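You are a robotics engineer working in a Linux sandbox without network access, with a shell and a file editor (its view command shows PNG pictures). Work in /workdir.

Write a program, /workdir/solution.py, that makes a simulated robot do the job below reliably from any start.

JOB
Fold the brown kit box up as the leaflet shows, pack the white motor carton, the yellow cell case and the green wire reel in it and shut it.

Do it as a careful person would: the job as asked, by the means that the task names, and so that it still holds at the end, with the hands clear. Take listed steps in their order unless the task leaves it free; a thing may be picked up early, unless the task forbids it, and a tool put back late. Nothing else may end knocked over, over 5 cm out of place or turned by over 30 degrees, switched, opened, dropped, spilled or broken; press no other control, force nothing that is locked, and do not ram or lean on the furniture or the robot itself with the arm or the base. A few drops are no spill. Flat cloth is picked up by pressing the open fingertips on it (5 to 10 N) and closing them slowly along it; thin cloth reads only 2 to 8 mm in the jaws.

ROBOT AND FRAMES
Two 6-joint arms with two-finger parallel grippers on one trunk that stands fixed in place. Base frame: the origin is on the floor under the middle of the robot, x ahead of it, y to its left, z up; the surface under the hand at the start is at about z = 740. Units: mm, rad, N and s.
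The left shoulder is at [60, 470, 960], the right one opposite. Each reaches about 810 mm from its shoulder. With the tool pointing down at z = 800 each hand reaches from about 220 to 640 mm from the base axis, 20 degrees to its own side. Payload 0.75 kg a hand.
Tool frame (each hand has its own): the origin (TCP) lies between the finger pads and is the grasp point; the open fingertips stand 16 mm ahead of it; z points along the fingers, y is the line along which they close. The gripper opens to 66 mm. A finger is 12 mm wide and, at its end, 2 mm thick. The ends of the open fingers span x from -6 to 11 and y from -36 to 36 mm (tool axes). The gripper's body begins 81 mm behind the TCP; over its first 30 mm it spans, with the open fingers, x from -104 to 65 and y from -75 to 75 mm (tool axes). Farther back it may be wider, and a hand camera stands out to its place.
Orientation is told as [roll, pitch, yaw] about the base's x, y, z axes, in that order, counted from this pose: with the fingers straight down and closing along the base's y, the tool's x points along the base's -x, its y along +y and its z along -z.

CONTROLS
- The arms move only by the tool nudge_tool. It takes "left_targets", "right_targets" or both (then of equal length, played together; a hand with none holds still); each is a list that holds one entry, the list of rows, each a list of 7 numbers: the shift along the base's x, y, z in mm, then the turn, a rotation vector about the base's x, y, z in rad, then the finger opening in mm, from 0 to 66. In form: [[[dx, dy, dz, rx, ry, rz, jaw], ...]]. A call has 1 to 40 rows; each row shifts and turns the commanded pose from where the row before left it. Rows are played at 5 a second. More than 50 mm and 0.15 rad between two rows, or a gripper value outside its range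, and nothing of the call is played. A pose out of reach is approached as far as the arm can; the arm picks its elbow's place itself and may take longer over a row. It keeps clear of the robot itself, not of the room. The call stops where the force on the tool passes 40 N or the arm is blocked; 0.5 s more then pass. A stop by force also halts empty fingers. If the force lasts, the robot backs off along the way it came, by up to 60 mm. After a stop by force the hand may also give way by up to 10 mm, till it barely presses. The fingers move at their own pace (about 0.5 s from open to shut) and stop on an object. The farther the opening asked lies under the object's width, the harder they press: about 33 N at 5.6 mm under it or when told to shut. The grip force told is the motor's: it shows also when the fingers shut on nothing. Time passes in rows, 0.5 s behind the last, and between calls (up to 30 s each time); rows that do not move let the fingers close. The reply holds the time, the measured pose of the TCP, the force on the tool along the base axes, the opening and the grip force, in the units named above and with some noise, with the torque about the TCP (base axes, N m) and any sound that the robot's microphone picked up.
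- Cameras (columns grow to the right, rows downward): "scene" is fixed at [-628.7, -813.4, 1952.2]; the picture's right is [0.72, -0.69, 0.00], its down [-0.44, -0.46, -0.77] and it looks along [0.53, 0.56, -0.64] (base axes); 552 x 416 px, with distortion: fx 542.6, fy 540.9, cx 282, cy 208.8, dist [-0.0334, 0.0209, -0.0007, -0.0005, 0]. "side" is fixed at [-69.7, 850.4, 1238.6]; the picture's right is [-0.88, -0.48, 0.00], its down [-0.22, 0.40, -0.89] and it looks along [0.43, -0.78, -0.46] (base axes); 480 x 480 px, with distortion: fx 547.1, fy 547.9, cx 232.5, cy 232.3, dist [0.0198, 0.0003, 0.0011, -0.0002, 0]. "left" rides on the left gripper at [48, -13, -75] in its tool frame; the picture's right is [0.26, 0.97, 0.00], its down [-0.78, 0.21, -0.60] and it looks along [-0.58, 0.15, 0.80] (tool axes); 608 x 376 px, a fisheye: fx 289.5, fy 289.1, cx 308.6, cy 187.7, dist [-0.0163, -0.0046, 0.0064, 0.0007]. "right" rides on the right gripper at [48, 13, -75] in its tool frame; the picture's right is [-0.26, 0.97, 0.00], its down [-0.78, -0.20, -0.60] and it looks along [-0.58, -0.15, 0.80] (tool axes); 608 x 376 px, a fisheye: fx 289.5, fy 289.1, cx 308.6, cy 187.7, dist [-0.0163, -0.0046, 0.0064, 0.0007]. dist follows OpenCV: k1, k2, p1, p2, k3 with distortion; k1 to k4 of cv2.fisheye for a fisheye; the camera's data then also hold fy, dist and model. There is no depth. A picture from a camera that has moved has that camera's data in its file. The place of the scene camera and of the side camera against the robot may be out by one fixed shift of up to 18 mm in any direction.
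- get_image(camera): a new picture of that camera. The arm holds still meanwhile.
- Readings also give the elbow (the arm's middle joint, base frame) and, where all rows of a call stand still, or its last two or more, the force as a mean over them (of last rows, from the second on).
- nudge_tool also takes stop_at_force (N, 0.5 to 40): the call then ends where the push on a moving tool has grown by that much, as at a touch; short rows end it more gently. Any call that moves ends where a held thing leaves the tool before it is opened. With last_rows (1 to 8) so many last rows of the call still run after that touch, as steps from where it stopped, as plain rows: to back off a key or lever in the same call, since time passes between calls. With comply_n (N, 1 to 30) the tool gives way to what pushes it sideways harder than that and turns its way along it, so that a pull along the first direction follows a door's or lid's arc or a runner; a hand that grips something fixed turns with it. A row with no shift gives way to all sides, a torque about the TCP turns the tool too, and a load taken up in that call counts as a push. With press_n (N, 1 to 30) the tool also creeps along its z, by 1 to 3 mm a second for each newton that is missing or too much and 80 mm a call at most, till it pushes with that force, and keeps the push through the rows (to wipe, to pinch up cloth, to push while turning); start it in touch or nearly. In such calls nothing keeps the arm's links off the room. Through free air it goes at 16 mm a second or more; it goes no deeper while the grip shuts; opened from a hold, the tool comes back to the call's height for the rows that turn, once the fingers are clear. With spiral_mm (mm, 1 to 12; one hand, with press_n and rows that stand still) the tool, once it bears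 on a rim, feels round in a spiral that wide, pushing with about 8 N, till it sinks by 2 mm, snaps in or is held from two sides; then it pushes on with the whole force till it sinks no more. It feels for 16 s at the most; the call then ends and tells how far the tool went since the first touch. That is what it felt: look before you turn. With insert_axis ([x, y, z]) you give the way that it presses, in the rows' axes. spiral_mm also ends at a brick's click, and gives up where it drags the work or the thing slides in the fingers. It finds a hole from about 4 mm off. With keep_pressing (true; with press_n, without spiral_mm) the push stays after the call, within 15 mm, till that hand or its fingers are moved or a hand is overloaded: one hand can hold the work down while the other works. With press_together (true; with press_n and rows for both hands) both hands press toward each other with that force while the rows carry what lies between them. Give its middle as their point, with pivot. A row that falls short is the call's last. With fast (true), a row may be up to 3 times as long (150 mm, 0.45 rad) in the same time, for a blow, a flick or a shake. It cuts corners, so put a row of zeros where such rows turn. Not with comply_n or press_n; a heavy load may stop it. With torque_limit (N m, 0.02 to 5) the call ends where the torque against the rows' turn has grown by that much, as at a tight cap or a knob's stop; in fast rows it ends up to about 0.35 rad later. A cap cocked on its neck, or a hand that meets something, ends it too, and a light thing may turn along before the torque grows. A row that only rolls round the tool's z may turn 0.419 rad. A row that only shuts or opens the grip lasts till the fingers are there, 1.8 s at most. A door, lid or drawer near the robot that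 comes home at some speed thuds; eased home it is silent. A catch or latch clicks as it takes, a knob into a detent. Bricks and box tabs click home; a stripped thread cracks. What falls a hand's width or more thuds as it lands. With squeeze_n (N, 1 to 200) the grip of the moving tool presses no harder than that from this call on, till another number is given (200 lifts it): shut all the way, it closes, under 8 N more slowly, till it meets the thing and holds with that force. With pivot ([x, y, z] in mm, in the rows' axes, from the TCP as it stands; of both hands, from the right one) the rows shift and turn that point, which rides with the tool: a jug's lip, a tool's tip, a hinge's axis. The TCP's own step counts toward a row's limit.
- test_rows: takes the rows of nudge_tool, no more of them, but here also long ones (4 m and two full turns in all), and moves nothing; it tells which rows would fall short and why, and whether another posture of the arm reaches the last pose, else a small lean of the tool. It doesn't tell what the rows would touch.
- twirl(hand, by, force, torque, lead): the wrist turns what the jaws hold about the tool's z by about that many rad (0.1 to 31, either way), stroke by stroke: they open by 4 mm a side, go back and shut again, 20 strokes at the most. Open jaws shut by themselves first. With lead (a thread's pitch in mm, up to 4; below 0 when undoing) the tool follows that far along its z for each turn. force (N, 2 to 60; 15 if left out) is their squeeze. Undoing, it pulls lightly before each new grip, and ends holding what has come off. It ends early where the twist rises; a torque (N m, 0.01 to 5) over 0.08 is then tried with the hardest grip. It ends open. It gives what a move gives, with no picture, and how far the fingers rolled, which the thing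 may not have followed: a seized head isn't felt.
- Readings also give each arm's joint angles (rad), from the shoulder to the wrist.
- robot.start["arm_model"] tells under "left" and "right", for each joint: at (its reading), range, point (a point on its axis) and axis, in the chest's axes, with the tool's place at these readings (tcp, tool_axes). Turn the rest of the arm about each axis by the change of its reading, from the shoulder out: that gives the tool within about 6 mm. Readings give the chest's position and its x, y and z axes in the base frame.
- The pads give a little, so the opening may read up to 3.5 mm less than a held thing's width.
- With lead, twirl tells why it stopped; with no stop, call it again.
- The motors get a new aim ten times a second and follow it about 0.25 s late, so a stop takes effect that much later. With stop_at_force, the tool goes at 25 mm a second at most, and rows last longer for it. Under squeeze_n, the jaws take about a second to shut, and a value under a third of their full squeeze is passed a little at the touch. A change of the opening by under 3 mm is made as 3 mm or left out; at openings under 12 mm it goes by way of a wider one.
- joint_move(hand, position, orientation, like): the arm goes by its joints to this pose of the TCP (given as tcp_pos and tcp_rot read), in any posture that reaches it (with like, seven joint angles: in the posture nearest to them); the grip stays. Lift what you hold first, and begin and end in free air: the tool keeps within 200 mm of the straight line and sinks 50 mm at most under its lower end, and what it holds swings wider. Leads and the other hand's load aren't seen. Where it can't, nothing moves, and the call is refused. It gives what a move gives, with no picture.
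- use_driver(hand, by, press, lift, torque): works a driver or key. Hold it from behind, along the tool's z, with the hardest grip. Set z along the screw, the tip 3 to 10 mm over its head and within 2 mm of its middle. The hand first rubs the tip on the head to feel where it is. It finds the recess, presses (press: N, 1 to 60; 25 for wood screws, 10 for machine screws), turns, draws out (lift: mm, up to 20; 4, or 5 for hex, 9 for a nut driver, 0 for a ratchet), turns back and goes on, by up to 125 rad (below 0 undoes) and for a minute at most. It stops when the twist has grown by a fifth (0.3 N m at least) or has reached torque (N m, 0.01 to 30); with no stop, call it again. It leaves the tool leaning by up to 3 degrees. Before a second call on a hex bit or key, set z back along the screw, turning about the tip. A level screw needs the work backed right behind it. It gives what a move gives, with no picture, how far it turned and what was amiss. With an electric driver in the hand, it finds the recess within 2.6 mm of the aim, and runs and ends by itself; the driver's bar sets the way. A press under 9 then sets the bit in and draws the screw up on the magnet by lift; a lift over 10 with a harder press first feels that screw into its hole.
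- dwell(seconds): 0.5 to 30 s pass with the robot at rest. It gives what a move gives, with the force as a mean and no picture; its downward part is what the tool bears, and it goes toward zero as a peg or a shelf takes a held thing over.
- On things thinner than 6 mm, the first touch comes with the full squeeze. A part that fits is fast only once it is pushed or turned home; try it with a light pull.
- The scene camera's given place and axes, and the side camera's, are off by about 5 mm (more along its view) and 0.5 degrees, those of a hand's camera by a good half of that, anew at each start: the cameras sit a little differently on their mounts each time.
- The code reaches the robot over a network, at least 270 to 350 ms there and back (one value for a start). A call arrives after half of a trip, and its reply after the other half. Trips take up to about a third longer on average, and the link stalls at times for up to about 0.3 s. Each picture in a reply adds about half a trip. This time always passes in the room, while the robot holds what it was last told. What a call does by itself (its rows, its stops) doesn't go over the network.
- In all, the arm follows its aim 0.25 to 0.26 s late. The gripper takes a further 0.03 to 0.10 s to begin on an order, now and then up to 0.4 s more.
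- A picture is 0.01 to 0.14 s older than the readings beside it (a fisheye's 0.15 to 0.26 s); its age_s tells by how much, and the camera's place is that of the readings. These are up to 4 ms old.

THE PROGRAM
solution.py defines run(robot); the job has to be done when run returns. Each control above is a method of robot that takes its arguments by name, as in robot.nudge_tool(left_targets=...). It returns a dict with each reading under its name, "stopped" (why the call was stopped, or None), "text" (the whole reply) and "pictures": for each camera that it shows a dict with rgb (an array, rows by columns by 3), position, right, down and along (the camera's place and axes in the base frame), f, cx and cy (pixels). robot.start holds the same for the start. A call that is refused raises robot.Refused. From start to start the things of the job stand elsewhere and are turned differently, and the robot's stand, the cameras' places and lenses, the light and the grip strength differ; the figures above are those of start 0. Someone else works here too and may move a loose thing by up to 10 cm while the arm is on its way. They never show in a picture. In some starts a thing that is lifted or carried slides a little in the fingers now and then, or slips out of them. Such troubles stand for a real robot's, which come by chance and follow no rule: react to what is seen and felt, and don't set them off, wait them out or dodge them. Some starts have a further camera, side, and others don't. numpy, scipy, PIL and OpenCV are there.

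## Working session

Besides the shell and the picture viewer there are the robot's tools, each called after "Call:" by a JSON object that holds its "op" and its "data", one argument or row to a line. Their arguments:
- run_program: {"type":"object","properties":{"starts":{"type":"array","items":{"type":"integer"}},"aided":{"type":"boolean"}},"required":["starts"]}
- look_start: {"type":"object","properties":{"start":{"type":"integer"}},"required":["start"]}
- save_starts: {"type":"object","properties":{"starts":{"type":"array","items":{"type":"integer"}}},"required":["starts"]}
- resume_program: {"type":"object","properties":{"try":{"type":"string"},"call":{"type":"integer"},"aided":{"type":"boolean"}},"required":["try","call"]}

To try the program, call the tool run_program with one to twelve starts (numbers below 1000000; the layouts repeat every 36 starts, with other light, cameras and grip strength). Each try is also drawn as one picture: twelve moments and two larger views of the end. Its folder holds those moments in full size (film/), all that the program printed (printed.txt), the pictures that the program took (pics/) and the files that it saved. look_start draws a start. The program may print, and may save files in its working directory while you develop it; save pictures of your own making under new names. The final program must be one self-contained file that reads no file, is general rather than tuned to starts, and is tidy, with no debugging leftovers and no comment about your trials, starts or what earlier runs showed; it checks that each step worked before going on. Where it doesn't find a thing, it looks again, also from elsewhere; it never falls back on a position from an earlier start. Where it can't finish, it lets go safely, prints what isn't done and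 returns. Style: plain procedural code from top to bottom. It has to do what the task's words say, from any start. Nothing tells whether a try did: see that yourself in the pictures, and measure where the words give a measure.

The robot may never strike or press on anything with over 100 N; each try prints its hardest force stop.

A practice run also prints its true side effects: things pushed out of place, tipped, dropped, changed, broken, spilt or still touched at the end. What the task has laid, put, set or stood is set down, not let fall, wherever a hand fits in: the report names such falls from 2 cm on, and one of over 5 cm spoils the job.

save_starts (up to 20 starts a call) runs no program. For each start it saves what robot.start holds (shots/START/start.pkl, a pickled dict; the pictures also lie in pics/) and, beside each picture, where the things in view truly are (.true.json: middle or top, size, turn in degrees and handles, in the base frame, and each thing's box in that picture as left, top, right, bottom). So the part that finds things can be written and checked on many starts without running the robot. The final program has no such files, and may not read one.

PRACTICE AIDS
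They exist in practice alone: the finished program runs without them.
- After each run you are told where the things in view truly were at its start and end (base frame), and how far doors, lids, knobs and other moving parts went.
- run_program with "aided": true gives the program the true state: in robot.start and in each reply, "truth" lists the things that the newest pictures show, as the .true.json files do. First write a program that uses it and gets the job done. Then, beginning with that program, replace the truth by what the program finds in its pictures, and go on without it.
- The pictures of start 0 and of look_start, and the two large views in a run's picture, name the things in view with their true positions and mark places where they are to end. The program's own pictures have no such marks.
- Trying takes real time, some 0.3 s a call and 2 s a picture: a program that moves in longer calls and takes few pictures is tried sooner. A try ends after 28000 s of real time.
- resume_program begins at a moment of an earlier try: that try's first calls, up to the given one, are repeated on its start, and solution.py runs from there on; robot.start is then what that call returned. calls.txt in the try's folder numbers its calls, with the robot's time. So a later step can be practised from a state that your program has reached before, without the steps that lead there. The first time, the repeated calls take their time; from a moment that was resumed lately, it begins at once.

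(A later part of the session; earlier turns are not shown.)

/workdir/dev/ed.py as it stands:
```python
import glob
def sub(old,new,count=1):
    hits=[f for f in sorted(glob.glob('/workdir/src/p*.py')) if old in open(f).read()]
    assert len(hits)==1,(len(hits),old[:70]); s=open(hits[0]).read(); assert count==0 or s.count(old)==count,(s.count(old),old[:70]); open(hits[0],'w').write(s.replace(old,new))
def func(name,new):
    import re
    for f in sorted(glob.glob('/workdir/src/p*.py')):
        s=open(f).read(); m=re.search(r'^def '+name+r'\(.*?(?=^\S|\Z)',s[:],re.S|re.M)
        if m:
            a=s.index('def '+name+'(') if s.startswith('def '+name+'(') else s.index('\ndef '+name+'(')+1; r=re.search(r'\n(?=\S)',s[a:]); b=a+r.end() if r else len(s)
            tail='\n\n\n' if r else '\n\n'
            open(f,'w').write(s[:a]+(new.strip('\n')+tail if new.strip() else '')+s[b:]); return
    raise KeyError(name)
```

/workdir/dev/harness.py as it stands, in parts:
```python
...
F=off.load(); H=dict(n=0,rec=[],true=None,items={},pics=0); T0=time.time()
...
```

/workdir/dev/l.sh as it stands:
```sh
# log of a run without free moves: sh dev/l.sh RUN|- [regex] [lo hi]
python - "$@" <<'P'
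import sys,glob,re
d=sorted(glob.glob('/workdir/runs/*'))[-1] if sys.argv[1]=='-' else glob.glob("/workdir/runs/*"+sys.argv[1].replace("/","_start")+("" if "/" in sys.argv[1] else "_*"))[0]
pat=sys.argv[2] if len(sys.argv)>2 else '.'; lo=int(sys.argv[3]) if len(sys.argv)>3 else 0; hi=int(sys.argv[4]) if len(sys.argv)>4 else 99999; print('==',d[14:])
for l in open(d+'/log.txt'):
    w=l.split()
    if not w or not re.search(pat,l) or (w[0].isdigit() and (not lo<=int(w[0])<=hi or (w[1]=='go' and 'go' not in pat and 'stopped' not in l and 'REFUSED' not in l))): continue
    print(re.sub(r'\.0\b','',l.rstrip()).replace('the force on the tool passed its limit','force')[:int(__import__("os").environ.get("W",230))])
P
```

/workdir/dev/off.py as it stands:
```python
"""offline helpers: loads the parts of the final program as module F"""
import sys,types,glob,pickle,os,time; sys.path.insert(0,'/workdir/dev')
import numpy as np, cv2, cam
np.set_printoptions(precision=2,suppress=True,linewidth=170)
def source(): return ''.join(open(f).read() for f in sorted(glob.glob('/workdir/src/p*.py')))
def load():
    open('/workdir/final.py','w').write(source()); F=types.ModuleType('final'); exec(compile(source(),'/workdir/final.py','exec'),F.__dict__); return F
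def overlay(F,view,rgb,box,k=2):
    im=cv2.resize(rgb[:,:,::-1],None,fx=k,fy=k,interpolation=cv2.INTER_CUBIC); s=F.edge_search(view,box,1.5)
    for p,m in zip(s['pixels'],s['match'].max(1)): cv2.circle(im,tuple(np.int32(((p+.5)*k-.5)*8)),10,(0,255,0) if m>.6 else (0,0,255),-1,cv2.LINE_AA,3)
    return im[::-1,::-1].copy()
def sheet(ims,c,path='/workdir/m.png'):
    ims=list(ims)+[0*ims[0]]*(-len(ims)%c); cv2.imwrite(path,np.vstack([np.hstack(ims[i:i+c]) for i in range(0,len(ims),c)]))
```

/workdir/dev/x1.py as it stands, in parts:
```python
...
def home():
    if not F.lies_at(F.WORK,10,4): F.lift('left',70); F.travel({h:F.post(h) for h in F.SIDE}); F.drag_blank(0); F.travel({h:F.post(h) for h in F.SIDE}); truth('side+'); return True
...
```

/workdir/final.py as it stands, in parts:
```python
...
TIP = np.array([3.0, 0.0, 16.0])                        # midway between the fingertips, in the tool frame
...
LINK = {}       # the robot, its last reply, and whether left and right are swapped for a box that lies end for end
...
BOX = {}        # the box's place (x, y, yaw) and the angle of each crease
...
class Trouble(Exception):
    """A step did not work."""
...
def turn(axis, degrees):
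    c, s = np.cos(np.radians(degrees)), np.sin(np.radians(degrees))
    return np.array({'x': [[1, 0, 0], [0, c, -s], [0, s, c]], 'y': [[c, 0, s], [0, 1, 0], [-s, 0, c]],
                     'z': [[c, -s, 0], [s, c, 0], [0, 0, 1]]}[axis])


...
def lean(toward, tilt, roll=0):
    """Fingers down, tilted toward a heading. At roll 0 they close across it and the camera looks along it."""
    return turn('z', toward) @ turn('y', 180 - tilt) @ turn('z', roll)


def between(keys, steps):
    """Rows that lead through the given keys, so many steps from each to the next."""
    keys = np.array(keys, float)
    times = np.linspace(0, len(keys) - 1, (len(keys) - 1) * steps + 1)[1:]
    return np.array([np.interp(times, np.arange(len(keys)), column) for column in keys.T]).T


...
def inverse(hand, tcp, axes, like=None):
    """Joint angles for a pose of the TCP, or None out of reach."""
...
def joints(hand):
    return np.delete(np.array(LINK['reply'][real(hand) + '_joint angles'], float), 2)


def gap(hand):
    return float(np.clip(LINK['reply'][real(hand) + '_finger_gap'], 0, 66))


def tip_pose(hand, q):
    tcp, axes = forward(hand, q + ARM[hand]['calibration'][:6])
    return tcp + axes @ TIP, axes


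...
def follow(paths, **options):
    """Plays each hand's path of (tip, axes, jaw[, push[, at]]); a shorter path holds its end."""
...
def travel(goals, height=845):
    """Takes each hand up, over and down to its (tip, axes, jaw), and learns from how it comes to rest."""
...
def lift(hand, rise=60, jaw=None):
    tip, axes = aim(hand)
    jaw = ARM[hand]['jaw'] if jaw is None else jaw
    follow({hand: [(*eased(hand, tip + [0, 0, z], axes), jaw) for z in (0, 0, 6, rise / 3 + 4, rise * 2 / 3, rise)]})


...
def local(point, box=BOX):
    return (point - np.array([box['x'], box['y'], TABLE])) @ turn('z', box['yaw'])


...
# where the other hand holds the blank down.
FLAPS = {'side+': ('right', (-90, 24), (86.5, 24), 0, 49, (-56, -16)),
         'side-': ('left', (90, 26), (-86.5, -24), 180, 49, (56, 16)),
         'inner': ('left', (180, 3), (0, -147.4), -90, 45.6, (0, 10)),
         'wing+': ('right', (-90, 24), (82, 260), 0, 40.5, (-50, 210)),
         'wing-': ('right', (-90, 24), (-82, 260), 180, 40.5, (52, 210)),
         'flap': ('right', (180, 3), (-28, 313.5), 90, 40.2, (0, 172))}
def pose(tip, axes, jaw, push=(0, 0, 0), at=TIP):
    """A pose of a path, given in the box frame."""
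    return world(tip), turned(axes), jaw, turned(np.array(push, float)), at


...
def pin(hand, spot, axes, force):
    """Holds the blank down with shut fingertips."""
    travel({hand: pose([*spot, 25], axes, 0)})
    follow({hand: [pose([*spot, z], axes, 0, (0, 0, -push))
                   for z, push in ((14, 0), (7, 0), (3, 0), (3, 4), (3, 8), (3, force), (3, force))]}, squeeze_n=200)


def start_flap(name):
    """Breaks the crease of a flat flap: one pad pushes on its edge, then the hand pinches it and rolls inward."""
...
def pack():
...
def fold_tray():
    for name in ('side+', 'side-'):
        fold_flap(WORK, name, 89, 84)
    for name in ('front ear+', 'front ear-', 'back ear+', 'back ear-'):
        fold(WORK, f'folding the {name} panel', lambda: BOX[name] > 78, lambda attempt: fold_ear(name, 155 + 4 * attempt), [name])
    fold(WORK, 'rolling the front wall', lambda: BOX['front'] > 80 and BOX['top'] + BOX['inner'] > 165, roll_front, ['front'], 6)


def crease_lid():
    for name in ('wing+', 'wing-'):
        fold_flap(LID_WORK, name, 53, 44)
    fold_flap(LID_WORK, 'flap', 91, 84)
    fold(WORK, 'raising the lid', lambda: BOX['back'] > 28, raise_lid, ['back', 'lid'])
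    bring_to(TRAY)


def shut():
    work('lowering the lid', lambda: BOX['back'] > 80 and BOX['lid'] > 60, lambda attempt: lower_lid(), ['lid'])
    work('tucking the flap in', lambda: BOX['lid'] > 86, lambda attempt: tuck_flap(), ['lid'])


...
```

```bash
cd /workdir/dev; python - <<'P'
from ed import *
func('roll_front','''
def roll_front(attempt):
    """Raises the front wall, rolls its inner wall over the ears, pinches both and presses the tabs home."""
    def at(inside, z, tilt, apart, inward=0, down=0, jaw=None):
        """The left hand's inner fingertip so far inside the front crease, the hand leaning out by tilt."""
        rolled = turn('x', tilt)
        half, axes = rolled @ [0, apart / 2, 0], rolled @ lean(180, 3)
        return pose([-45, inside - 91.5, z] - half, axes, apart if jaw is None else jaw, (0, inward, -down),
                    TIP + axes.T @ half)

    def ridge(y, z, force=0):
        """The right hand's lower fingertip on the fold over the far tab."""
        axes = lean(225, 37, -90)
        return pose([66, y, z] + 2 * np.sign(axes[2, 1]) * axes[:, 1], axes, 0, (0, 0, -force))

    pin('right', (0, 25), lean(-90, 35, -90), 14)
    if BOX['front'] + BOX['inner'] < 8:
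        start_flap('inner')
    travel({'left': at(-120, 12, 31, 0)})
    rise = between([(-105, 2.5, 31, 0, 1), (-98, 6, 33, 0, 3), (-90, 22, 35, 0, 3), (-79, 40, 35, 0, 2),
                    (-60, 55, 35, 0, 2), (-38, 63, 35, 0, 1), (-30, 67, 35, 30, 1), (-22, 70, 35, 62, 1)], 3)
    roll = between([(-22, 70, 35, 62, 1, 0), (0, 70, 35, 62, 1, 0), (16, 68, 35, 62, 1, 1), (31, 62, 35, 55, 2, 2),
                    (35, 54, 30, 44, 2, 4), (34, 44, 22, 39.5, 0, 7), (31, 35, 17, 35, 0, 7), (25, 27, 10, 28, 0, 5),
                    (20, 22, 4, 22, 0, 3)], 3)
    BOX.update(front=52, top=39, inner=78)
    follow({'left': [at(*key) for key in [(-118, 6, 31, 0), (-114, 3, 31, 0), (-109, 2.5, 31, 0), *rise, *roll]]},
           squeeze_n=200)
    follow({'left': [at(inside, 20, 0, apart, 0, 3, 0) for inside, apart in ((18, 19), (15, 16), (12, 13), *[(8.4, 10)] * 4)]})
    lift('right', 75)
    if not 5 < gap('left') < 13:
        raise Trouble('the inner wall did not close')
    LINK['heard'] = ''
    travel({'right': ridge(-87, 75)}, 815)
    for y in (-87, -90.5, -84):
        follow({'right': [ridge(y, *key) for key in ((68,), (62,), (58,), (56, 4), (55, 8), (54, 12), (53, 16))],
                'left': [at(8.4, 19, 0, 10, 0, 3, 0)]}, squeeze_n=8)
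        for force in (20, 24, 27, 30):
            if 'click' not in LINK['heard'] and local(tip_pose('right', joints('right'))[0])[2] > 48:
                follow({'right': [ridge(y, 52, force - less) for less in (2, 0, 0)],
                        'left': [at(8.4, 17, 0, 10, 0, 10, 0)]})
        follow({'left': [at(8.4, 17, 0, 10, 0, 0, jaw) for jaw in (0, 12, 12, 15, 15)]})
        follow({'right': [ridge(y, *key) for key in ((53, 12), (55, 4), (60,), (68,))]})
        if 'click' in LINK['heard']:
            BOX.update(front=90, top=92, inner=87)
            break
    follow({'left': [at(8.4, z, 0, 10, jaw=jaw) for z, jaw in ((20, 30), (20, 50), (40, 50), (65, 50), (85, 50))]},
           squeeze_n=200)
    lift('right')
''')
P
cd ..; cat > solution.py <<'P'
import sys; sys.path.insert(0,'/workdir/dev')
import harness
from harness import F,log,H
def go():
    F.fold_tray(); F.crease_lid(); F.pack(); F.shut()
def run(robot): harness.go(robot,'truth',('077',155),go)
P
```

```text
(no output)
```

Call:
{"op": "resume_program", "data": {
  "try": "077_start14",
  "call": 155,
  "aided": true
}}

```text
start 14: the program ran to its end; ended at 1238 s after 305 calls; force stops 1, the hardest at 40 N; side effects: none; picture: runs/083_start14/film.png
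truly, at the start (base frame, mm): brown kit box middle [398.0, -18.0, 741.0], turned 173.0 degrees; white motor carton middle [512.0, 276.0, 755.0], turned -154.0 degrees; brown kit box inside top [398.0, -20.0, 743.0], turned 173.0 degrees; yellow cell case middle [334.0, -409.0, 751.0], turned -22.0 degrees; green wire reel middle [361.0, 366.0, 754.0], turned 20.0 degrees; brown kit box back wall middle [385.0, -133.0, 741.0], turned to -0.0 degrees (shut 90.0, open 0.0); brown kit box right back ear middle [274.0, -120.0, 741.0], turned to 0.0 degrees (shut 90.0, open 0.0); brown kit box right front ear middle [301.0, 111.0, 741.0], turned to -0.0 degrees (shut 90.0, open 0.0); brown kit box inner wall middle [418.0, 153.0, 741.0], turned to 0.0 degrees (shut 90.0, open 0.0); brown kit box wall top middle [415.0, 125.0, 741.0], turned to -0.0 degrees (shut 90.0, open 0.0); brown kit box front wall middle [411.0, 98.0, 741.0], turned to -0.0 degrees (shut 90.0, open 0.0); brown kit box lid middle [372.0, -244.0, 741.0], turned to 0.0 degrees (shut 90.0, open 0.0); brown kit box right lid wing middle [271.0, -235.0, 741.0], turned to 0.0 degrees (shut 90.0, open 0.0); brown kit box right side middle [288.0, -5.0, 741.0], turned to 0.0 degrees (shut 90.0, open 0.0); brown kit box left back ear middle [495.0, -146.0, 741.0], turned to 0.0 degrees (shut 90.0, open 0.0); brown kit box left lid wing middle [472.0, -259.0, 741.0], turned to 0.0 degrees (shut 90.0, open 0.0)
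truly, at the end (base frame, mm): brown kit box middle [466.0, 8.0, 741.0], turned 91.0 degrees; white motor carton middle [486.0, 30.0, 758.0], turned -179.0 degrees; brown kit box inside top [465.0, 8.0, 743.0], turned 91.0 degrees; yellow cell case middle [310.0, -430.0, 751.0], turned 0.0 degrees; green wire reel middle [425.0, 5.0, 771.0], turned 96.0 degrees; brown kit box wall top middle [555.0, 9.0, 791.0], turned to 77.3 degrees (shut 90.0, open 0.0); brown kit box lid flap middle [240.0, 4.0, 914.0], turned to 92.4 degrees (shut 90.0, open 0.0); brown kit box lid middle [279.0, 4.0, 836.0], turned to 15.7 degrees (shut 90.0, open 0.0); brown kit box right lid wing middle [287.0, 99.0, 848.0], turned to 50.8 degrees (shut 90.0, open 0.0); brown kit box left lid wing middle [291.0, -88.0, 849.0], turned to 56.1 degrees (shut 90.0, open 0.0); brown kit box right side middle [465.0, 94.0, 766.0], turned to 90.6 degrees (shut 90.0, open 0.0); brown kit box left side middle [468.0, -79.0, 766.0], turned to 90.9 degrees (shut 90.0, open 0.0); brown kit box inner wall middle [551.0, 9.0, 768.0], turned to 101.7 degrees (shut 90.0, open 0.0); brown kit box right back ear middle [376.0, 65.0, 766.0], turned to 87.6 degrees (shut 90.0, open 0.0); brown kit box left back ear middle [378.0, -53.0, 766.0], turned to 86.8 degrees (shut 90.0, open 0.0); brown kit box front wall middle [558.0, 9.0, 766.0], turned to 89.6 degrees (shut 90.0, open 0.0)
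truly, parts that move: brown kit box back wall turns from 90 (shut) to 0 (open) degrees: -0 at the start, -1.5 to 37.1 on the way, 34.5 at the end; brown kit box right back ear turns from 90 (shut) to 0 (open) degrees: 0 at the start, -76.9 to 155.1 on the way, 87.6 at the end; brown kit box right front ear turns from 90 (shut) to 0 (open) degrees: -0 at the start, -77 to 155 on the way, 89.6 at the end; brown kit box inner wall turns from 90 (shut) to 0 (open) degrees: 0 at the start, 0 to 137.3 on the way, 101.7 at the end; brown kit box wall top turns from 90 (shut) to 0 (open) degrees: -0 at the start, -0.1 to 88.9 on the way, 77.3 at the end; brown kit box front wall turns from 90 (shut) to 0 (open) degrees: -0 at the start, -5.3 to 90.6 on the way, 89.6 at the end; brown kit box lid turns from 90 (shut) to 0 (open) degrees: 0 at the start, -1.1 to 44.8 on the way, 15.7 at the end; brown kit box right lid wing turns from 90 (shut) to 0 (open) degrees: 0 at the start, 0 to 93.5 on the way, 50.8 at the end
folding the wing+ panel: stopped in row 8 (right hand): the force on the tool passed its limit at 40 N (the readings are from after the stop); the commanded pose is now the measured one
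folding the wing+ panel: the wing+ panel slipped from the fingers
folding the wing+ panel: the wing+ panel slipped from the fingers
folding the wing+ panel: the wing+ panel slipped from the fingers
folding the wing+ panel: the wing+ panel slipped from the fingers
packing the wire reel: the wire reel is not in the fingers
letting go with the left hand: a pose was out of reach
packing the wire reel: the wire reel was not found
packing the wire reel: the wire reel was not found
packing the wire reel: the wire reel was not found
packing the wire reel: the wire reel was not found
trouble not in the box: wire reel, cell case
```

```bash
cd /workdir; W=210 sh dev/l.sh - 'roll_front|LOOK|TROUBLE|stopped|ITEM|wall|REFUSED' 160 999 | sed 's/ r\[[^]]*\]//g' | head -70; cat $(ls -d runs/* | tail -1)/printed.txt | head
```

```text
== 083_start14
163 roll_front:944 l [-43.2 -77 31.1] d[1.8 -0.7 -3.3] F[6 -5 4] g38.4
164 roll_front:944 l [-42.2 -82.6 22.4] d[2.8 -0.1 1.2] F[1 -1 3] g20.1 stopped in row 8 (left hand): the held thing left the tool; the commanded pose is now the
165 roll_front:944 l [-43 -83.8 20.5] d[2 -1.4 -0.7] F[3 -2 18] g18.6 | r [-0.7 24.7 2.7] d[-0.7 -0.3 -0.3] F[-4 -5 16] g0
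166 roll_front:946 l [-42.3 -85.1 14.8] d[2.7 3 -5.2] F[-8 9 -2] g15.6
167 roll_front:947 r [1.1 26.1 74.2] d[1.1 1.1 -3.8] F[1 1 -5] g0
169 roll_front:953 l [-44.4 -91.1 14] d[0.6 -3 -5] F[3 -3 10] g8.7 | r [67 -88.2 55.3] d[2.1 -0 1.1] F[3 7 22] g0
170 roll_front:957 l [-43.8 -91.5 7.6] d[1.2 -3.4 -9.4] F[3 -2 12] g9.1 | r [66.4 -86.7 51.9] d[1.5 1.4 -1.3] F[2 8 26] g0  ['heard: click, click']
171 roll_front:959 l [-46.7 -89.7 11.2] d[-1.7 -1.6 -5.8] F[1 -0 -5] g14.1
172 roll_front:960 r [66 -87.8 64.9] d[1.1 0.3 -4.3] F[0 1 -5] g0
173 roll_front:964 l [-44.7 -89.8 79.1] d[0.3 -1.7 -5.9] F[1 -1 -5] g49.8
174 roll_front:966 r [66.8 -86.9 125.6] d[1.9 1.3 -3.6] F[-0 -0 -3] g0
177 LOOK ('front',) [425.9 62.4 178.8] err [-9.5 -2.4 0] front=48/89 top=105/88 inner=85/92 side+=91/91 fear+=87/90 bear+=87/-41? side-=89/0? fear-=88/90 bear-=85/87?
179 take_front_wall:985 l [50.5 -85.9 21.5] d[0.5 2.1 -0.5] F[-0 1 7] g8.7
181 leave_front_wall:992 l [48.2 -86.2 86.6] d[-1.8 1.8 1.6] F[-1 1 -6] g33.8
184 LOOK () [410.2 148.4 179.5] err [-9.6 -2.4 0.1] front=91/90 top=87/84 inner=92/95 side+=93/91 fear+=90/90 bear+=87/-41? side-=89/91 fear-=90/90 bear-=85/87
188 start_flap:841 r [105.3 258.7 5.3] d[11.2 -1.3 2.4] F[-0 4 8] g56.2 stopped in row 8 (right hand): force at 40 N (the reading
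193 LOOK ('wing+',) [411.1 150.9 180] err [-8.5 -2.6 -0.3] front=90/90 top=84/84 inner=95/95 side+=92/91 fear+=90/90 bear+=87/88 wing+=4/0? side-=90/91 fear-=90/90 bear-=86/87
203 LOOK ('wing+',) [412 152.9 180.7] err [-9.4 -2.5 0] front=91/90 top=83/84 inner=95/95 side+=93/91 fear+=90/90 bear+=87/88 side-=89/91 fear-=90/90 bear-=86/86
213 LOOK ('wing+',) [413.6 153.5 181] err [-9.2 -2.4 -0.1] front=91/90 top=83/84 inner=95/95 side+=92/91 fear+=90/90 bear+=87/88 side-=89/91 fear-=90/90 bear-=86/86
223 LOOK ('wing+',) [414.6 153.5 181] err [-9.3 -2.1 0.2] front=91/90 top=83/84 inner=95/96 side+=92/91 fear+=90/90 bear+=87/88 wing+=4/0? side-=89/91 fear-=90/90 bear-=86/86
233 LOOK ('wing+',) [418.4 152.7 181] err [-9.4 -2.5 0.1] front=91/90 top=83/84 inner=95/96 side+=92/91 fear+=90/90 bear+=88/87 side-=89/91 fear-=90/90 bear-=86/86
247 LOOK ('wing+',) [415.6 154.5 182.3] err [-9.3 -2.7 0.1] front=91/90 top=83/84 inner=95/96 side+=92/91 fear+=90/90 bear+=87/87? wing+=50/51 side-=89/91 fear-=90/90 bear-=86/86
261 LOOK ('wing-',) [417.4 154 182.1] err [-9.2 -2.8 -0.2] front=91/90 top=83/83 inner=95/96 side+=92/91 fear+=90/90 bear+=87/87? wing+=51/51 side-=89/91 fear-=90/90 bear-=86/86? wing-=6/56
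276 LOOK ('flap',) [417.5 153.7 182.3] err [-9.4 -2.4 0.1] front=91/90 top=83/83 inner=95/96 flap=100/98 side+=92/91 fear+=90/90 bear+=86/87? wing+=50/51 side-=89/91 fear-=90/90 bear-=85/86 wing-=55/56?
278 take_front_wall:985 l [51.7 -86.3 18.8] d[1.7 1.7 -3.2] F[-0 -0 2] g8.7
280 leave_front_wall:992 l [51 -83.6 86.2] d[1 4.4 1.2] F[1 -0 -5] g33.4
283 LOOK () [418.7 58.7 180.4] err [-9 -2.6 0.2] front=91/90 top=83/82 inner=96/97 flap=100/98 side+=92/91? fear+=90/90 bear+=87/87 wing+=49/51 side-=90/91? fear-=90/90 bear-=85/86? wing-=57/56
285 take_front_wall:985 l [52.5 -85.1 20.2] d[2.5 2.9 -1.8] F[0 -1 3] g8.7
291 leave_front_wall:992 l [52.2 -84.4 87.7] d[2.2 3.6 2.7] F[0 -1 -6] g33.4
294 LOOK ('back', 'lid') [421.7 53.4 181.1] err [-8.9 -2.9 0.1] front=91/90 top=82/79 inner=98/100 back=38/37 lid=16/17 flap=92/92 side+=92/91? fear+=90/90 bear+=86/88 wing+=51/51 side-=89/91? fear-=90/90 bear-
296 take_front_wall:985 l [51.7 -84.5 19.5] d[1.7 3.5 -2.5] F[1 -1 4] g8.7
298 leave_front_wall:992 l [46.4 -86.4 86.2] d[-3.6 1.6 1.2] F[1 1 -4] g33.4
301 LOOK () [456.9 9.2 90.8] err [-8.5 -2.8 -0.1] front=89/90? top=79/79? inner=98/100? back=36/37? lid=16/16 flap=92/92 side+=93/91 fear+=89/90 bear+=88/88 wing+=50/51 side-=92/91 fear-=89/90 bear-=89/87 wing-
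303 ITEM wire reel [354 365 -10] 1.99 true [361 366 20 754 0]
312 LOOK () [456.9 9.2 90.8] err [-8.5 -2.6 -0.1] front=88/90? top=80/79? inner=97/100? back=36/37? lid=16/16 flap=92/92 side+=92/91 fear+=89/90 bear+=89/88 wing+=51/51 side-=91/91 fear-=89/90 bear-=88/87 wing-
314 ITEM wire reel [402 5.8 -19] 1.43 true [411 8 36 757 0]
314 ITEM motor carton [405.7 19.8 104] 0.94 true [518 373 -179 755 0]
314 ITEM cell case [573.2 121.4 84] 0.56 true [310 -430 0 751 0]
316 ITEM motor carton [511 370.5 0] 1.92 true [518 373 -179 755 0]
325 LOOK () [456.9 9.2 90.8] err [-8.5 -2.7 -0.1] front=89/90? top=81/77? inner=97/102? back=35/37? lid=16/16 flap=92/92 side+=92/91 fear+=90/90 bear+=87/88 wing+=52/51 side-=92/91 fear-=90/90 bear-=88/87 wing-
327 ITEM wire reel [402.6 6.5 -2] 1.28 true [411 8 36 757 0]
327 ITEM motor carton [468.3 37.5 2] 1.90 true [478 40 -178 758 0]
327 ITEM cell case [573.8 121.6 80] 0.55 true [310 -430 0 751 0]
329 ITEM wire reel [402.5 5.8 1] 1.77 true [411 8 36 757 0]
335 LOOK () [456.9 8.8 90.7] err [-8.3 -2.1 -0.1] front=89/90? top=81/77? inner=97/102? back=34/35? lid=18/16 flap=92/92 side+=95/91 fear+=90/90 bear+=90/88 wing+=51/51 side-=91/91 fear-=89/90 bear-=88/87 wing-
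337 ITEM wire reel [391 10.3 14] 0.98 true [400 12 34 757 0]
337 ITEM motor carton [466.5 29.7 0] 2.04 true [475 32 -180 758 0]
337 ITEM cell case [466.1 30.7 0] 0.57 true [310 -430 0 751 0]
339 ITEM wire reel [391.1 10.7 4] 1.84 true [400 12 34 757 0]
348 LOOK () [466.4 7.5 91] err [-9 -3.4 -0.1] front=89/90? top=81/77? inner=97/102? back=36/35? lid=15/16 flap=92/92 side+=92/91 fear+=90/90 bear+=88/88 wing+=49/51 side-=93/91 fear-=90/90 bear-=87/87 wing-=55/
350 ITEM wire reel [421.1 3.3 30] 1.15 true [425 5 96 771 42]
350 ITEM motor carton [478 28.1 0] 1.83 true [486 30 -179 758 0]
350 ITEM cell case [483.4 28 -3] 0.56 true [310 -430 0 751 0]
352 ITEM wire reel [415.1 -1.9 28] 1.18 true [425 5 96 771 42]
372 LOOK () [466.4 7.5 91] err [-8.8 -2.9 -0.2] front=89/90? top=83/77? inner=96/102? back=36/34? lid=15/16 flap=92/92 side+=92/91 fear+=90/90 bear+=88/88 wing+=51/51 side-=92/91 fear-=90/90 bear-=87/87 wing-=5
374 ITEM wire reel [421 3 -24] 1.15 true [425 5 96 771 42]
374 ITEM motor carton [478.1 27.7 0] 1.84 true [486 30 -179 758 0]
374 ITEM cell case [490.1 28.4 0] 0.53 true [310 -430 0 751 0]
376 ITEM wire reel [415.2 -0 16] 1.21 true [425 5 96 771 42]
396 LOOK () [466.4 7.5 91] err [-8.6 -2.3 -0.1] front=89/90? top=84/77? inner=95/102? back=36/34? lid=14/16 flap=92/92 side+=93/91 fear+=90/90 bear+=87/88 wing+=51/51 side-=91/91 fear-=89/90 bear-=88/87 wing-=5
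398 ITEM wire reel [420.2 2.8 -10] 1.16 true [425 5 96 771 42]
398 ITEM motor carton [476.9 27.8 0] 1.84 true [486 30 -179 758 0]
398 ITEM cell case [484.1 27.8 -3] 0.56 true [310 -430 0 751 0]
400 ITEM wire reel [415.6 -1 24] 1.19 true [425 5 96 771 42]
420 LOOK () [466.4 7.5 91] err [-8.7 -2.5 0] front=88/90? top=85/77? inner=94/102? back=36/34? lid=14/16 flap=92/92 side+=92/91 fear+=90/90 bear+=88/88 wing+=50/51 side-=92/91 fear-=90/90 bear-=87/87 wing-=56/5
422 ITEM wire reel [420.7 3.5 -4] 1.16 true [425 5 96 771 42]
422 ITEM motor carton [477.7 28.1 0] 1.84 true [486 30 -179 758 0]
422 ITEM cell case [489.6 25.1 16] 0.46 true [310 -430 0 751 0]
424 ITEM wire reel [415.2 -1.1 22] 1.20 true [425 5 96 771 42]
folding the wing+ panel: stopped in row 8 (right hand): the force on the tool passed its limit at 40 N (the readings are from after the stop); the commanded pose is now the measured one
folding the wing+ panel: the wing+ panel slipped from the fingers
folding the wing+ panel: the wing+ panel slipped from the fingers
folding the wing+ panel: the wing+ panel slipped from the fingers
folding the wing+ panel: the wing+ panel slipped from the fingers
packing the wire reel: the wire reel is not in the fingers
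letting go with the left hand: a pose was out of reach
packing the wire reel: the wire reel was not found
packing the wire reel: the wire reel was not found
packing the wire reel: the wire reel was not found
```

```bash
cd /workdir; W=210 sh dev/l.sh 083 'start_flap|pin|bend' 184 276 | head -50
```

```text
== 083_start14
186 pin:823 l [-50 211.6 4.6] d[0 1.6 1.6] r[-0.4 0.1 -0.6] F[5 -4 17] g0
188 start_flap:841 r [105.3 258.7 5.3] d[11.2 -1.3 2.4] r[-0.6 -1.5 1.9] F[-0 4 8] g56.2 stopped in row 8 (right hand): force at 40 N (the reading
195 pin:823 l [-50.7 211.8 4.1] d[-0.7 1.8 1.1] r[0.1 0.6 -0.8] F[-6 8 19] g0
197 start_flap:841 r [91.6 254.7 7.4] d[-2.5 -5.3 4.4] r[-1.1 0.4 0.7] F[10 2 0] g58.1
198 start_flap:844 r [80.2 262.2 13.9] d[-11.7 2.2 -2.7] r[0.1 1.8 -0.2] F[7 1 10] g43.3
205 pin:823 l [-50.2 209.4 3.8] d[-0.2 -0.6 0.8] r[-0.1 -0.1 -0.3] F[-3 3 21] g0
207 start_flap:841 r [90.6 256.1 8.3] d[-3.5 -3.9 5.3] r[-0.9 0.7 0.4] F[15 5 1] g58.5
208 start_flap:844 r [82.1 262 13.1] d[-9.7 2 -3.4] r[0.2 2.2 -0.1] F[7 -0 12] g43.3
215 pin:823 l [-49.2 210.2 3.4] d[0.8 0.2 0.4] r[-0.1 -0.1 -0.5] F[-6 5 20] g0
217 start_flap:841 r [91.6 256.4 7.7] d[-2.5 -3.6 4.8] r[-0.9 0.5 0.5] F[11 2 1] g58.5
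218 start_flap:844 r [81.9 263 12.9] d[-9.9 3 -3.6] r[0.2 2 -0.2] F[8 -2 10] g42.9
225 pin:823 l [-50.9 210.1 3.7] d[-0.9 0.1 0.7] r[-0.2 -0.3 -0.2] F[4 -1 22] g0
227 start_flap:841 r [90.9 257.5 7.6] d[-3.2 -2.5 4.6] r[-1 0.8 0.9] F[10 3 1] g58.9
228 start_flap:844 r [81.7 262.9 12.8] d[-10.1 2.9 -3.7] r[0.2 1.9 -0.3] F[8 -1 12] g43.3
235 pin:823 l [-49.8 211.4 4.1] d[0.2 1.4 1.1] r[0.1 -0.1 -0.4] F[-8 10 20] g0
237 start_flap:841 r [92 257.2 6.9] d[-2.1 -2.8 3.9] r[-0.8 0.5 0.4] F[13 2 0] g59.3
238 start_flap:844 r [91.5 260.1 14.1] d[-0.3 0.1 -2.4] r[0.6 0.2 0.2] F[18 1 17] g46.7
239 start_flap:850 r [103.4 260 32.1] d[-0.6 -0 1.1] r[-0.1 0.5 0.1] F[-6 -5 -4] g62.3
241 bend_flap:886 r [67.5 259.7 36.4] d[-1.2 -0.3 -0.4] r[-0.1 0.2 0.3] F[11 5 5] g19.4
243 bend_flap:893 r [91.3 259.5 87.1] d[-0.9 -0.5 -0.2] r[-0.3 0.3 -0.1] F[1 1 -6] g44.5
244 bend_flap:895 l [-48.2 210.1 74.1] d[1.8 0.1 1.1] r[0.3 -0.7 -0.2] F[1 -1 -4] g0
249 pin:823 l [53.2 209.1 3.2] d[1.2 -0.9 0.2] r[-0.6 0.5 -0.3] F[2 -0 21] g0
251 start_flap:841 r [-95.3 260.9 4.8] d[-1.2 0.9 1.8] r[-0 0.2 0.4] F[-4 4 4] g58.5
252 start_flap:844 r [-92.5 260.5 15.8] d[-0.7 0.5 -0.8] r[0.1 -0.4 1.3] F[-20 -1 6] g49
253 start_flap:850 r [-105.1 259.9 33.8] d[-1.1 -0.1 2.8] r[-0.1 -0 0.2] F[1 1 -4] g62.7
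255 bend_flap:886 r [-68.4 259.5 36.5] d[0.3 -0.5 -0.2] r[0.1 -0.2 0.3] F[-16 -6 -2] g19
257 bend_flap:893 r [-93.1 258.6 87.7] d[-0.8 -1.4 0.5] r[-0.1 -0.2 -0.2] F[0 -0 -5] g44.8
258 bend_flap:895 l [53.6 209.4 72.1] d[1.6 -0.6 -0.9] r[-0.3 -0 0] F[-1 2 -4] g0
263 pin:823 l [-0.5 173.1 4.8] d[-0.5 1.1 1.8] r[-0.2 0.5 -0.7] F[2 -3 22] g0
265 start_flap:841 r [-29.9 322.8 3.2] d[-1.9 -2.6 2] r[-0.3 0.8 -0.3] F[-1 10 1] g58.5
266 start_flap:844 r [-30.7 321.6 12.5] d[-2.7 -1.6 -2.2] r[-0.7 0.5 0.2] F[3 17 14] g49
267 start_flap:850 r [-31.3 336.8 29.2] d[-3.3 1.5 0] r[0.4 0.9 0.6] F[-6 -5 -5] g61.9
269 bend_flap:886 r [-27.7 272.7 19.5] d[0.3 -5.3 -1.5] r[-0.4 0.5 0.2] F[6 6 4] g18.2
270 bend_flap:886 r [-28.1 269.1 10.7] d[-0.1 -5 -2.4] r[-0.3 0.3 0.1] F[6 5 5] g17.9
272 bend_flap:893 r [-30.4 314.1 91.2] d[-2.4 -0.2 1.3] r[-0.1 0.7 -0.4] F[1 0 -5] g18.2
273 bend_flap:895 l [1.3 173.2 72.9] d[1.3 1.2 -0.1] r[0.1 -0.5 -0.2] F[1 -1 -5] g0
```

```bash
cd /workdir; W=210 sh dev/l.sh 077/8 'start_flap|pin' 70 165 | head -40;  W=210 sh dev/l.sh 077/14 'start_flap|pin' 70 120 | head -40
```

```text
== 077_start8
72 pin:823 l [-57.3 -15.7 4.6] d[-1.3 0.3 1.6] r[-0.1 0.3 -0.1] F[1 -0 23] g0
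74 start_flap:841 r [105 23.3 1.2] d[2.2 -0.7 -2.2] r[0.4 -0 0.4] F[15 5 -2] g66
75 start_flap:844 r [89.3 26 15.2] d[-10.9 2 -3.1] r[0.2 1.5 -0.2] F[6 -2 13] g54
89 pin:823 l [-57.5 -14.3 4.2] d[-1.5 1.7 1.2] r[0 0.3 -0.3] F[-1 1 23] g0
91 start_flap:841 r [103.1 23.9 1.3] d[0.3 -0.1 -2.1] r[0.5 0.2 -0.1] F[14 6 1] g66
92 start_flap:844 r [98.8 24.3 16] d[-1.4 0.3 -2.2] r[0.7 0.7 0.6] F[17 3 17] g57.2
93 start_flap:850 r [112.4 24.9 29.4] d[-0.3 0.9 -2.1] r[0.3 0.1 -0.1] F[-4 -7 -5] g66
104 pin:823 r [54.3 15.6 5.5] d[-1.7 -0.4 2.5] r[0.1 0.6 0.5] F[7 8 24] g0
106 start_flap:841 l [-102.9 -25.2 5.5] d[-0 -1.2 1.9] r[-0.1 -0.2 -0.3] F[-4 -4 7] g66
107 start_flap:844 l [-93.9 -24.5 14.4] d[6.3 -0.5 -4.1] r[-1.2 -1 -1.6] F[-4 -5 18] g52.2
114 pin:823 r [55.4 14.3 5.1] d[-0.6 -1.7 2.1] r[-0.1 0.5 0.6] F[4 2 24] g0
116 start_flap:841 l [-105.1 -24.8 5.4] d[-2.2 -0.8 1.8] r[0.1 0.2 0.1] F[-9 -1 6] g64.8
117 start_flap:844 l [-96.2 -25 15.1] d[4 -1 -3.3] r[-1.2 -0.6 -1.2] F[-7 -4 18] g53.2
124 pin:823 r [54.6 13.2 5.6] d[-1.4 -2.8 2.6] r[-0.4 0.7 0.3] F[-3 -5 21] g0
126 start_flap:841 l [-104.3 -25.4 5.4] d[-1.5 -1.4 1.8] r[0.2 0 -0.2] F[-12 -0 7] g66
127 start_flap:844 l [-94.3 -24.5 15.3] d[5.9 -0.5 -3.1] r[-1.2 -0.5 -1.4] F[-7 -3 18] g53.6
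134 pin:823 r [54.8 13.6 5.4] d[-1.2 -2.4 2.4] r[-0.3 0.9 0.4] F[1 2 24] g0
136 start_flap:841 l [-103.8 -25.1 4.8] d[-0.9 -1.1 1.2] r[-0.3 -0.1 -0.2] F[-6 -3 7] g66
137 start_flap:844 l [-94.9 -23.8 15.1] d[5.3 0.2 -3.3] r[-1.2 -0.6 -1.8] F[-5 -5 18] g53.2
144 pin:823 r [54.3 13.6 5.2] d[-1.7 -2.4 2.2] r[-0.3 1 0.6] F[-0 3 22] g0
146 start_flap:841 l [-103.1 -25.3 4.8] d[-0.3 -1.3 1.2] r[-0 -0.1 -0.3] F[-7 -2 6] g65.6
147 start_flap:844 l [-94.7 -24.6 15.2] d[5.5 -0.6 -3.2] r[-1.4 -0.6 -1.4] F[-7 -4 16] g53
154 pin:823 r [56.3 14.1 5.3] d[0.3 -1.9 2.3] r[-0.2 0.7 0.9] F[1 3 23] g0
156 start_flap:841 l [-102.6 -24 5.2] d[0.2 -0 1.6] r[-0.1 -0.3 -0.2] F[-11 -0 7] g65.6
157 start_flap:844 l [-101.3 -25 15.5] d[-1.1 -1 -2.9] r[-0.7 -0.1 -0.4] F[-19 4 10] g56
158 start_flap:850 l [-113.8 -23.5 31.5] d[-1.2 0.5 -0.2] r[0.1 0.1 0.3] F[1 1 -4] g65.6
== 077_start14
76 pin:823 l [-58.5 -16.2 3.8] d[-2.5 -0.2 0.8] r[-0.2 0.4 0.2] F[1 -1 23] g0
78 start_flap:841 r [100.4 23.5 6.6] d[-2.4 -0.5 3.2] r[0 0.7 0.4] F[12 7 2] g66
79 start_flap:844 r [95.3 23.7 17.1] d[-4.9 -0.3 -1.2] r[0.2 1 0.2] F[13 0 16] g60
80 start_flap:850 r [111.5 23.4 30.7] d[-1.2 -0.6 -0.8] r[0.2 -0.1 -0.4] F[-4 -8 -5] g66
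91 pin:823 r [53.8 12.4 6.1] d[-2.2 -3.6 3.1] r[-0.4 1 0.4] F[-3 -4 22] g0
93 start_flap:841 l [-105.7 -26.8 6.1] d[-2.9 -2.8 2.5] r[0.1 0 -0.1] F[-12 1 6] g66
94 start_flap:844 l [-99.9 -26.4 16.3] d[0.3 -2.4 -2.1] r[-1 0 -0.4] F[-15 3 8] g57.4
95 start_flap:850 l [-114.2 -26.4 33.4] d[-1.6 -2.4 1.7] r[-0 -0 0.5] F[2 -1 -4] g65.7
106 pin:823 r [3.7 227.9 2.1] d[3.7 2.9 -0.9] r[0.6 -0.6 0.4] F[10 10 20] g0
117 pin:823 r [0.4 225 2.3] d[0.4 0 -0.7] r[-0.1 -0 0.1] F[-1 -0 16] g0
```

```bash
cd /workdir; cat dev/dry.py; python - <<'P'
import sys; sys.path.insert(0,'dev')
import off, numpy as np
F=off.load()
for nm,hand,place,pt,out,toward in (('side+','right',F.WORK,(103,45),0,-90),('side-','left',F.WORK,(-103,-45),180,90),('side-','left',F.WORK,(-103,-65),180,90),('wing+','right',F.LID_WORK,(98,275),0,-90),('wing-','right',F.LID_WORK,(-98,275),180,-90)):
    for dx in (0,14):
        F.BOX.update(place); F.BOX['x']+=dx; fr=F.turn('z',out); o=[]
        for ln in (0,4,8,12,16):
            tip,ax=F.pose([*pt,2],fr@F.turn('y',6)@fr.T@F.lean(toward,ln),0)[:2]; q=F.inverse(hand,tip-ax@F.TIP,ax); o.append('none' if q is None else f'{q[1]:.2f}/{q[2]:.2f}/{q[5]:.1f}')
        print(nm,pt,dx,*o)
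P
```

```text
"""kinematic dry run of the folding and packing steps with a perfect look: python dev/dry.py [dx dy dyaw]"""
import sys,os; sys.path.insert(0,'/workdir/dev')
import numpy as np, off, cam, mock, coll
F=off.load(); os.makedirs('/tmp/mock',exist_ok=True); os.chdir('/tmp/mock')
d=[float(a) for a in sys.argv[1:4]] or [0,0,0]; s=int(sys.argv[4]) if len(sys.argv)>4 else 14
st=cam.start(s); T=cam.truth(s); m=mock.Mock(st,[]); import traceback,builtins
def pr(*a): f=[x for x in traceback.extract_stack() if x.filename.endswith('final.py') and x.name not in('follow','travel','lift')]; builtins.print(f[-1].name,f[-1].lineno,*a[2:])
mock.print=pr
F.LINK.update(robot=m,reply=st,heard=''); F.take_over(1)
def gap(h):
    n=[x.name for x in traceback.extract_stack()]
    if 'start_flaps' in n: return 66
    if 'check_hold' in n: return sys._getframe(1).f_locals['width']
    return 3 if 'fold_ear' in n else 9
F.gap=gap
from scipy.spatial import cKDTree
CELLS=np.argwhere(F.PANEL_MAP[::4,::4]<255)*4; CP=F.PANEL_MAP[CELLS[:,0],CELLS[:,1]]; CX=np.c_[CELLS[:,::-1]-400.,np.zeros(len(CELLS))]; fol0=F.follow
def follow(paths,**k):
    n=max(len(p) for p in paths.values()); P={h:(paths[h]+paths[h][-1:]*n)[:n] if h in paths else [(*F.aim(h),F.ARM[h]['jaw'])]*n for h in F.SIDE}
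    A,O=F.placed(F.BOX); tree=cKDTree(np.einsum('nij,nj->ni',A[CP],CX)+O[CP]); w=(99,); b=(99,); low=(99,); q2=0
    for i in range(n):
        C={h:coll.parts(h,P[h][i][0]-P[h][i][1]@F.TIP,P[h][i][1],P[h][i][2]) for h in F.SIDE}; w=min(w,coll.handgap(C['left'],C['right']))
        for h in paths:
            for part,v in C[h].items():
                if part[0]!='f': dd,j=tree.query(v); b=min(b,(dd.min(),h,part,list(F.PANELS)[CP[j[dd.argmin()]]])); low=min(low,(v[:,2].min()-740,h,part))
    out=[t%v for t,v,lim in (('aim hands %.0f %s %s',w,20),('box %.0f %s %s %s',b,10),('low %.0f %s %s',low,12)) if v[0]<lim] 
    if out: pr(0,0,out)
    return fol0(paths,**k)
F.follow=follow; st['left_gripper_force']=st['right_gripper_force']=10; m.start.update(st)
F.take_picture=lambda h:None; F.fit_box=lambda v,b,*a:(b,0,100,100); look0=F.look
def look(*c):
    if F.BOX['front']>40: F.BOX.update(front=90,top=90,inner=90)
    if any(F.lies_at(p,1,1) for p in (F.WORK,F.LID_WORK,F.TRAY)):
        for k,v in zip(('x','y','yaw'),d): F.BOX[k]+=v
    F.travel({h:F.post(h) for h in F.SIDE})
F.look=look; F.find_item=lambda v,n,*a:(F.ITEM[n],2)
b=T['brown kit box']; F.BOX.update(dict.fromkeys(list(F.PANELS)[1:],0.),x=b['centre'][0],y=b['centre'][1],yaw=b['yaw'])
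for n,k in {'wire reel':'green wire reel','motor carton':'white motor carton','cell case':'yellow cell case'}.items(): F.ITEM[n]=np.r_[T[k]['centre'][:2],T[k]['yaw']]
F.LINK['seen']=dict(F.BOX); F.look(); F.fold_tray(); F.crease_lid(); F.pack(); F.shut(); print('ok',m.n,'calls',round(m.t))
side+ (103, 45) 0 0.90/1.17/-0.4 0.86/1.26/-0.4 0.82/1.34/-0.4 0.78/1.42/-0.5 0.76/1.49/-0.5
side+ (103, 45) 14 0.92/1.12/-0.4 0.88/1.22/-0.4 0.84/1.30/-0.5 0.80/1.38/-0.5 0.77/1.46/-0.6
side- (-103, -45) 0 1.24/0.48/-0.9 1.16/0.65/-1.0 1.10/0.77/-1.0 1.06/0.86/-1.0 1.03/0.94/-1.1
side- (-103, -45) 14 none 1.26/0.43/-1.0 1.18/0.61/-1.0 1.12/0.73/-1.0 1.08/0.83/-1.1
side- (-103, -65) 0 1.14/0.69/-1.0 1.08/0.80/-1.0 1.04/0.89/-1.0 1.01/0.96/-1.1 0.98/1.03/-1.2
side- (-103, -65) 14 1.23/0.50/-1.0 1.15/0.65/-1.0 1.10/0.76/-1.0 1.06/0.85/-1.1 1.03/0.93/-1.1
wing+ (98, 275) 0 0.57/1.85/-0.5 0.54/1.90/-0.5 0.52/1.96/-0.6 0.50/2.01/-0.7 0.49/2.05/-0.9
wing+ (98, 275) 14 0.58/1.81/-0.5 0.56/1.87/-0.6 0.54/1.92/-0.6 0.52/1.97/-0.8 0.51/2.02/-1.0
wing- (-98, 275) 0 1.07/0.82/-0.9 1.03/0.91/-1.0 0.99/0.99/-1.0 0.96/1.06/-1.1 0.94/1.12/-1.2
wing- (-98, 275) 14 1.14/0.68/-1.0 1.09/0.79/-1.0 1.05/0.88/-1.0 1.01/0.96/-1.1 0.98/1.03/-1.2
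```

```bash
cd /workdir/dev; python - <<'P'
from ed import *
sub("'side+': ('right', (-90, 24), (86.5, 24), 0, 49, (-56, -16))","'side+': ('right', (-90, 4), (86.5, 56), 0, 49, (-56, -18))")
sub("'side-': ('left', (90, 26), (-86.5, -24), 180, 49, (56, 16))","'side-': ('left', (90, 8), (-86.5, -66), 180, 49, (56, 2))")
sub("'wing+': ('right', (-90, 24), (82, 260), 0, 40.5, (-50, 210))","'wing+': ('right', (-90, 4), (82, 276), 0, 40.5, (-54, 204))")
sub("'wing-': ('right', (-90, 24), (-82, 260), 180, 40.5, (52, 210))","'wing-': ('right', (-90, 6), (-82, 276), 180, 40.5, (54, 204))")
P
cd ..; sed -i "s/if 'start_flaps' in n: return 66/if 'start_flap' in n: return 55/" dev/dry.py; python - <<'P'
import re
s=open('/workdir/dev/mock.py').read(); print(s[:1800])
P
python dev/dry.py 2>&1 | tail -30
```

```text
import sys,runpy,os,json,glob,copy
sys.path.insert(0,'/workdir/dev')
from base import *
import cam,coll
class Mock:
    class Refused(Exception): pass
    def __init__(s,st,T):
        s.start=dict(st); s.start['truth']=s.T=T; s.P={h:pose(st,h) for h in SGN}; s.q={h:qof(st,h) for h in SGN}; s.n=0; s.t=0; s.j={h:66 for h in SGN}
    def rep(s):
        r={k:v for k,v in s.start.items() if k!='pictures'}; r['text']=''; r['t']=round(s.t,1); r['pictures']={}
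        for h in SGN: r[h+'_tcp_pos']=list(s.P[h][0]); r[h+'_tcp_rot']=list(R2rpy(s.P[h][1])); r[h+'_joint angles']=list(np.insert(s.q[h],2,0)); r[h+'_finger_gap']=s.j[h]
        return r
    def nudge_tool(s,**kw):
        s.n+=1; H=[h for h in SGN if kw.get(h+'_targets')]; n=len(kw[H[0]+'_targets'][0]); assert 1<=n<=40; s.t+=n*.2; bad=set(); worst=(99,)
        for i in range(n):
            for h in H:
                r=kw[h+'_targets'][0][i]
                assert np.linalg.norm(r[:3])<=50 and np.linalg.norm(r[3:6])<=.15 and 0<=r[6]<=66,(s.n,r)
                p,R=s.P[h]; s.P[h]=(p+r[:3],Rot.from_rotvec(r[3:6]).as_matrix()@R); q=ik(h,*s.P[h],like=s.q[h]); s.j[h]=max(r[6],getattr(s,'fake',0))
                if q is None: bad.add(h+' reach'); continue
                if (q<QLO+.02).any() or (q>QHI-.02).any(): bad.add(h+' limit%s'%np.where((q<QLO+.02)|(q>QHI-.02))[0])
                if np.abs(q-s.q[h]).max()>.4: bad.add(h+' fast')
                if abs(q[4])<.2: bad.add(h+' singular')
                s.q[h]=q
            C={h:coll.parts(h,*s.P[h],s.j[h]) for h in SGN}; g=coll.handgap(C['left'],C['right']); worst=min(worst,g)
            for h in H:
                for k,v in C[h].items():
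                    if 0: bad.add(f'{h} {k} low')
        if worst[0]<6: bad.add('hands %.0f %s %s'%worst)
        if bad: print(
start_flap 844 {'hands 5 rail d405'} [ 0.9  1.1  0.8  0.3  1.5 -0.7]
start_flap 844 ['aim hands 12 rail d405']
start_flap 844 {'hands 3 rail d405'} [ 0.8  0.8  1.5  0.3  1.2 -1. ]
start_flap 850 ['aim hands 20 rail d405']
pin 823 ['box 5 left eye back ear+']
start_flap 844 ['aim hands 12 rail d405']
start_flap 844 {'hands 4 rail d405'} [ 0.8  0.8  1.5 -0.3  0.6 -0.5]
start_flap 850 ['aim hands 20 rail d405']
bend_flap 895 ['box 5 left eye back ear+']
start_flap 844 ['aim hands 19 d405 wrist']
bend_flap 886 ['aim hands 19 d405 rail']
bend_flap 893 ['aim hands 20 d405 rail']
raise_lid 1008 ['aim hands 20 rail f-']
slide_tray 1021 ['box 9 left wrist wing+']
ok 191 calls 500
```

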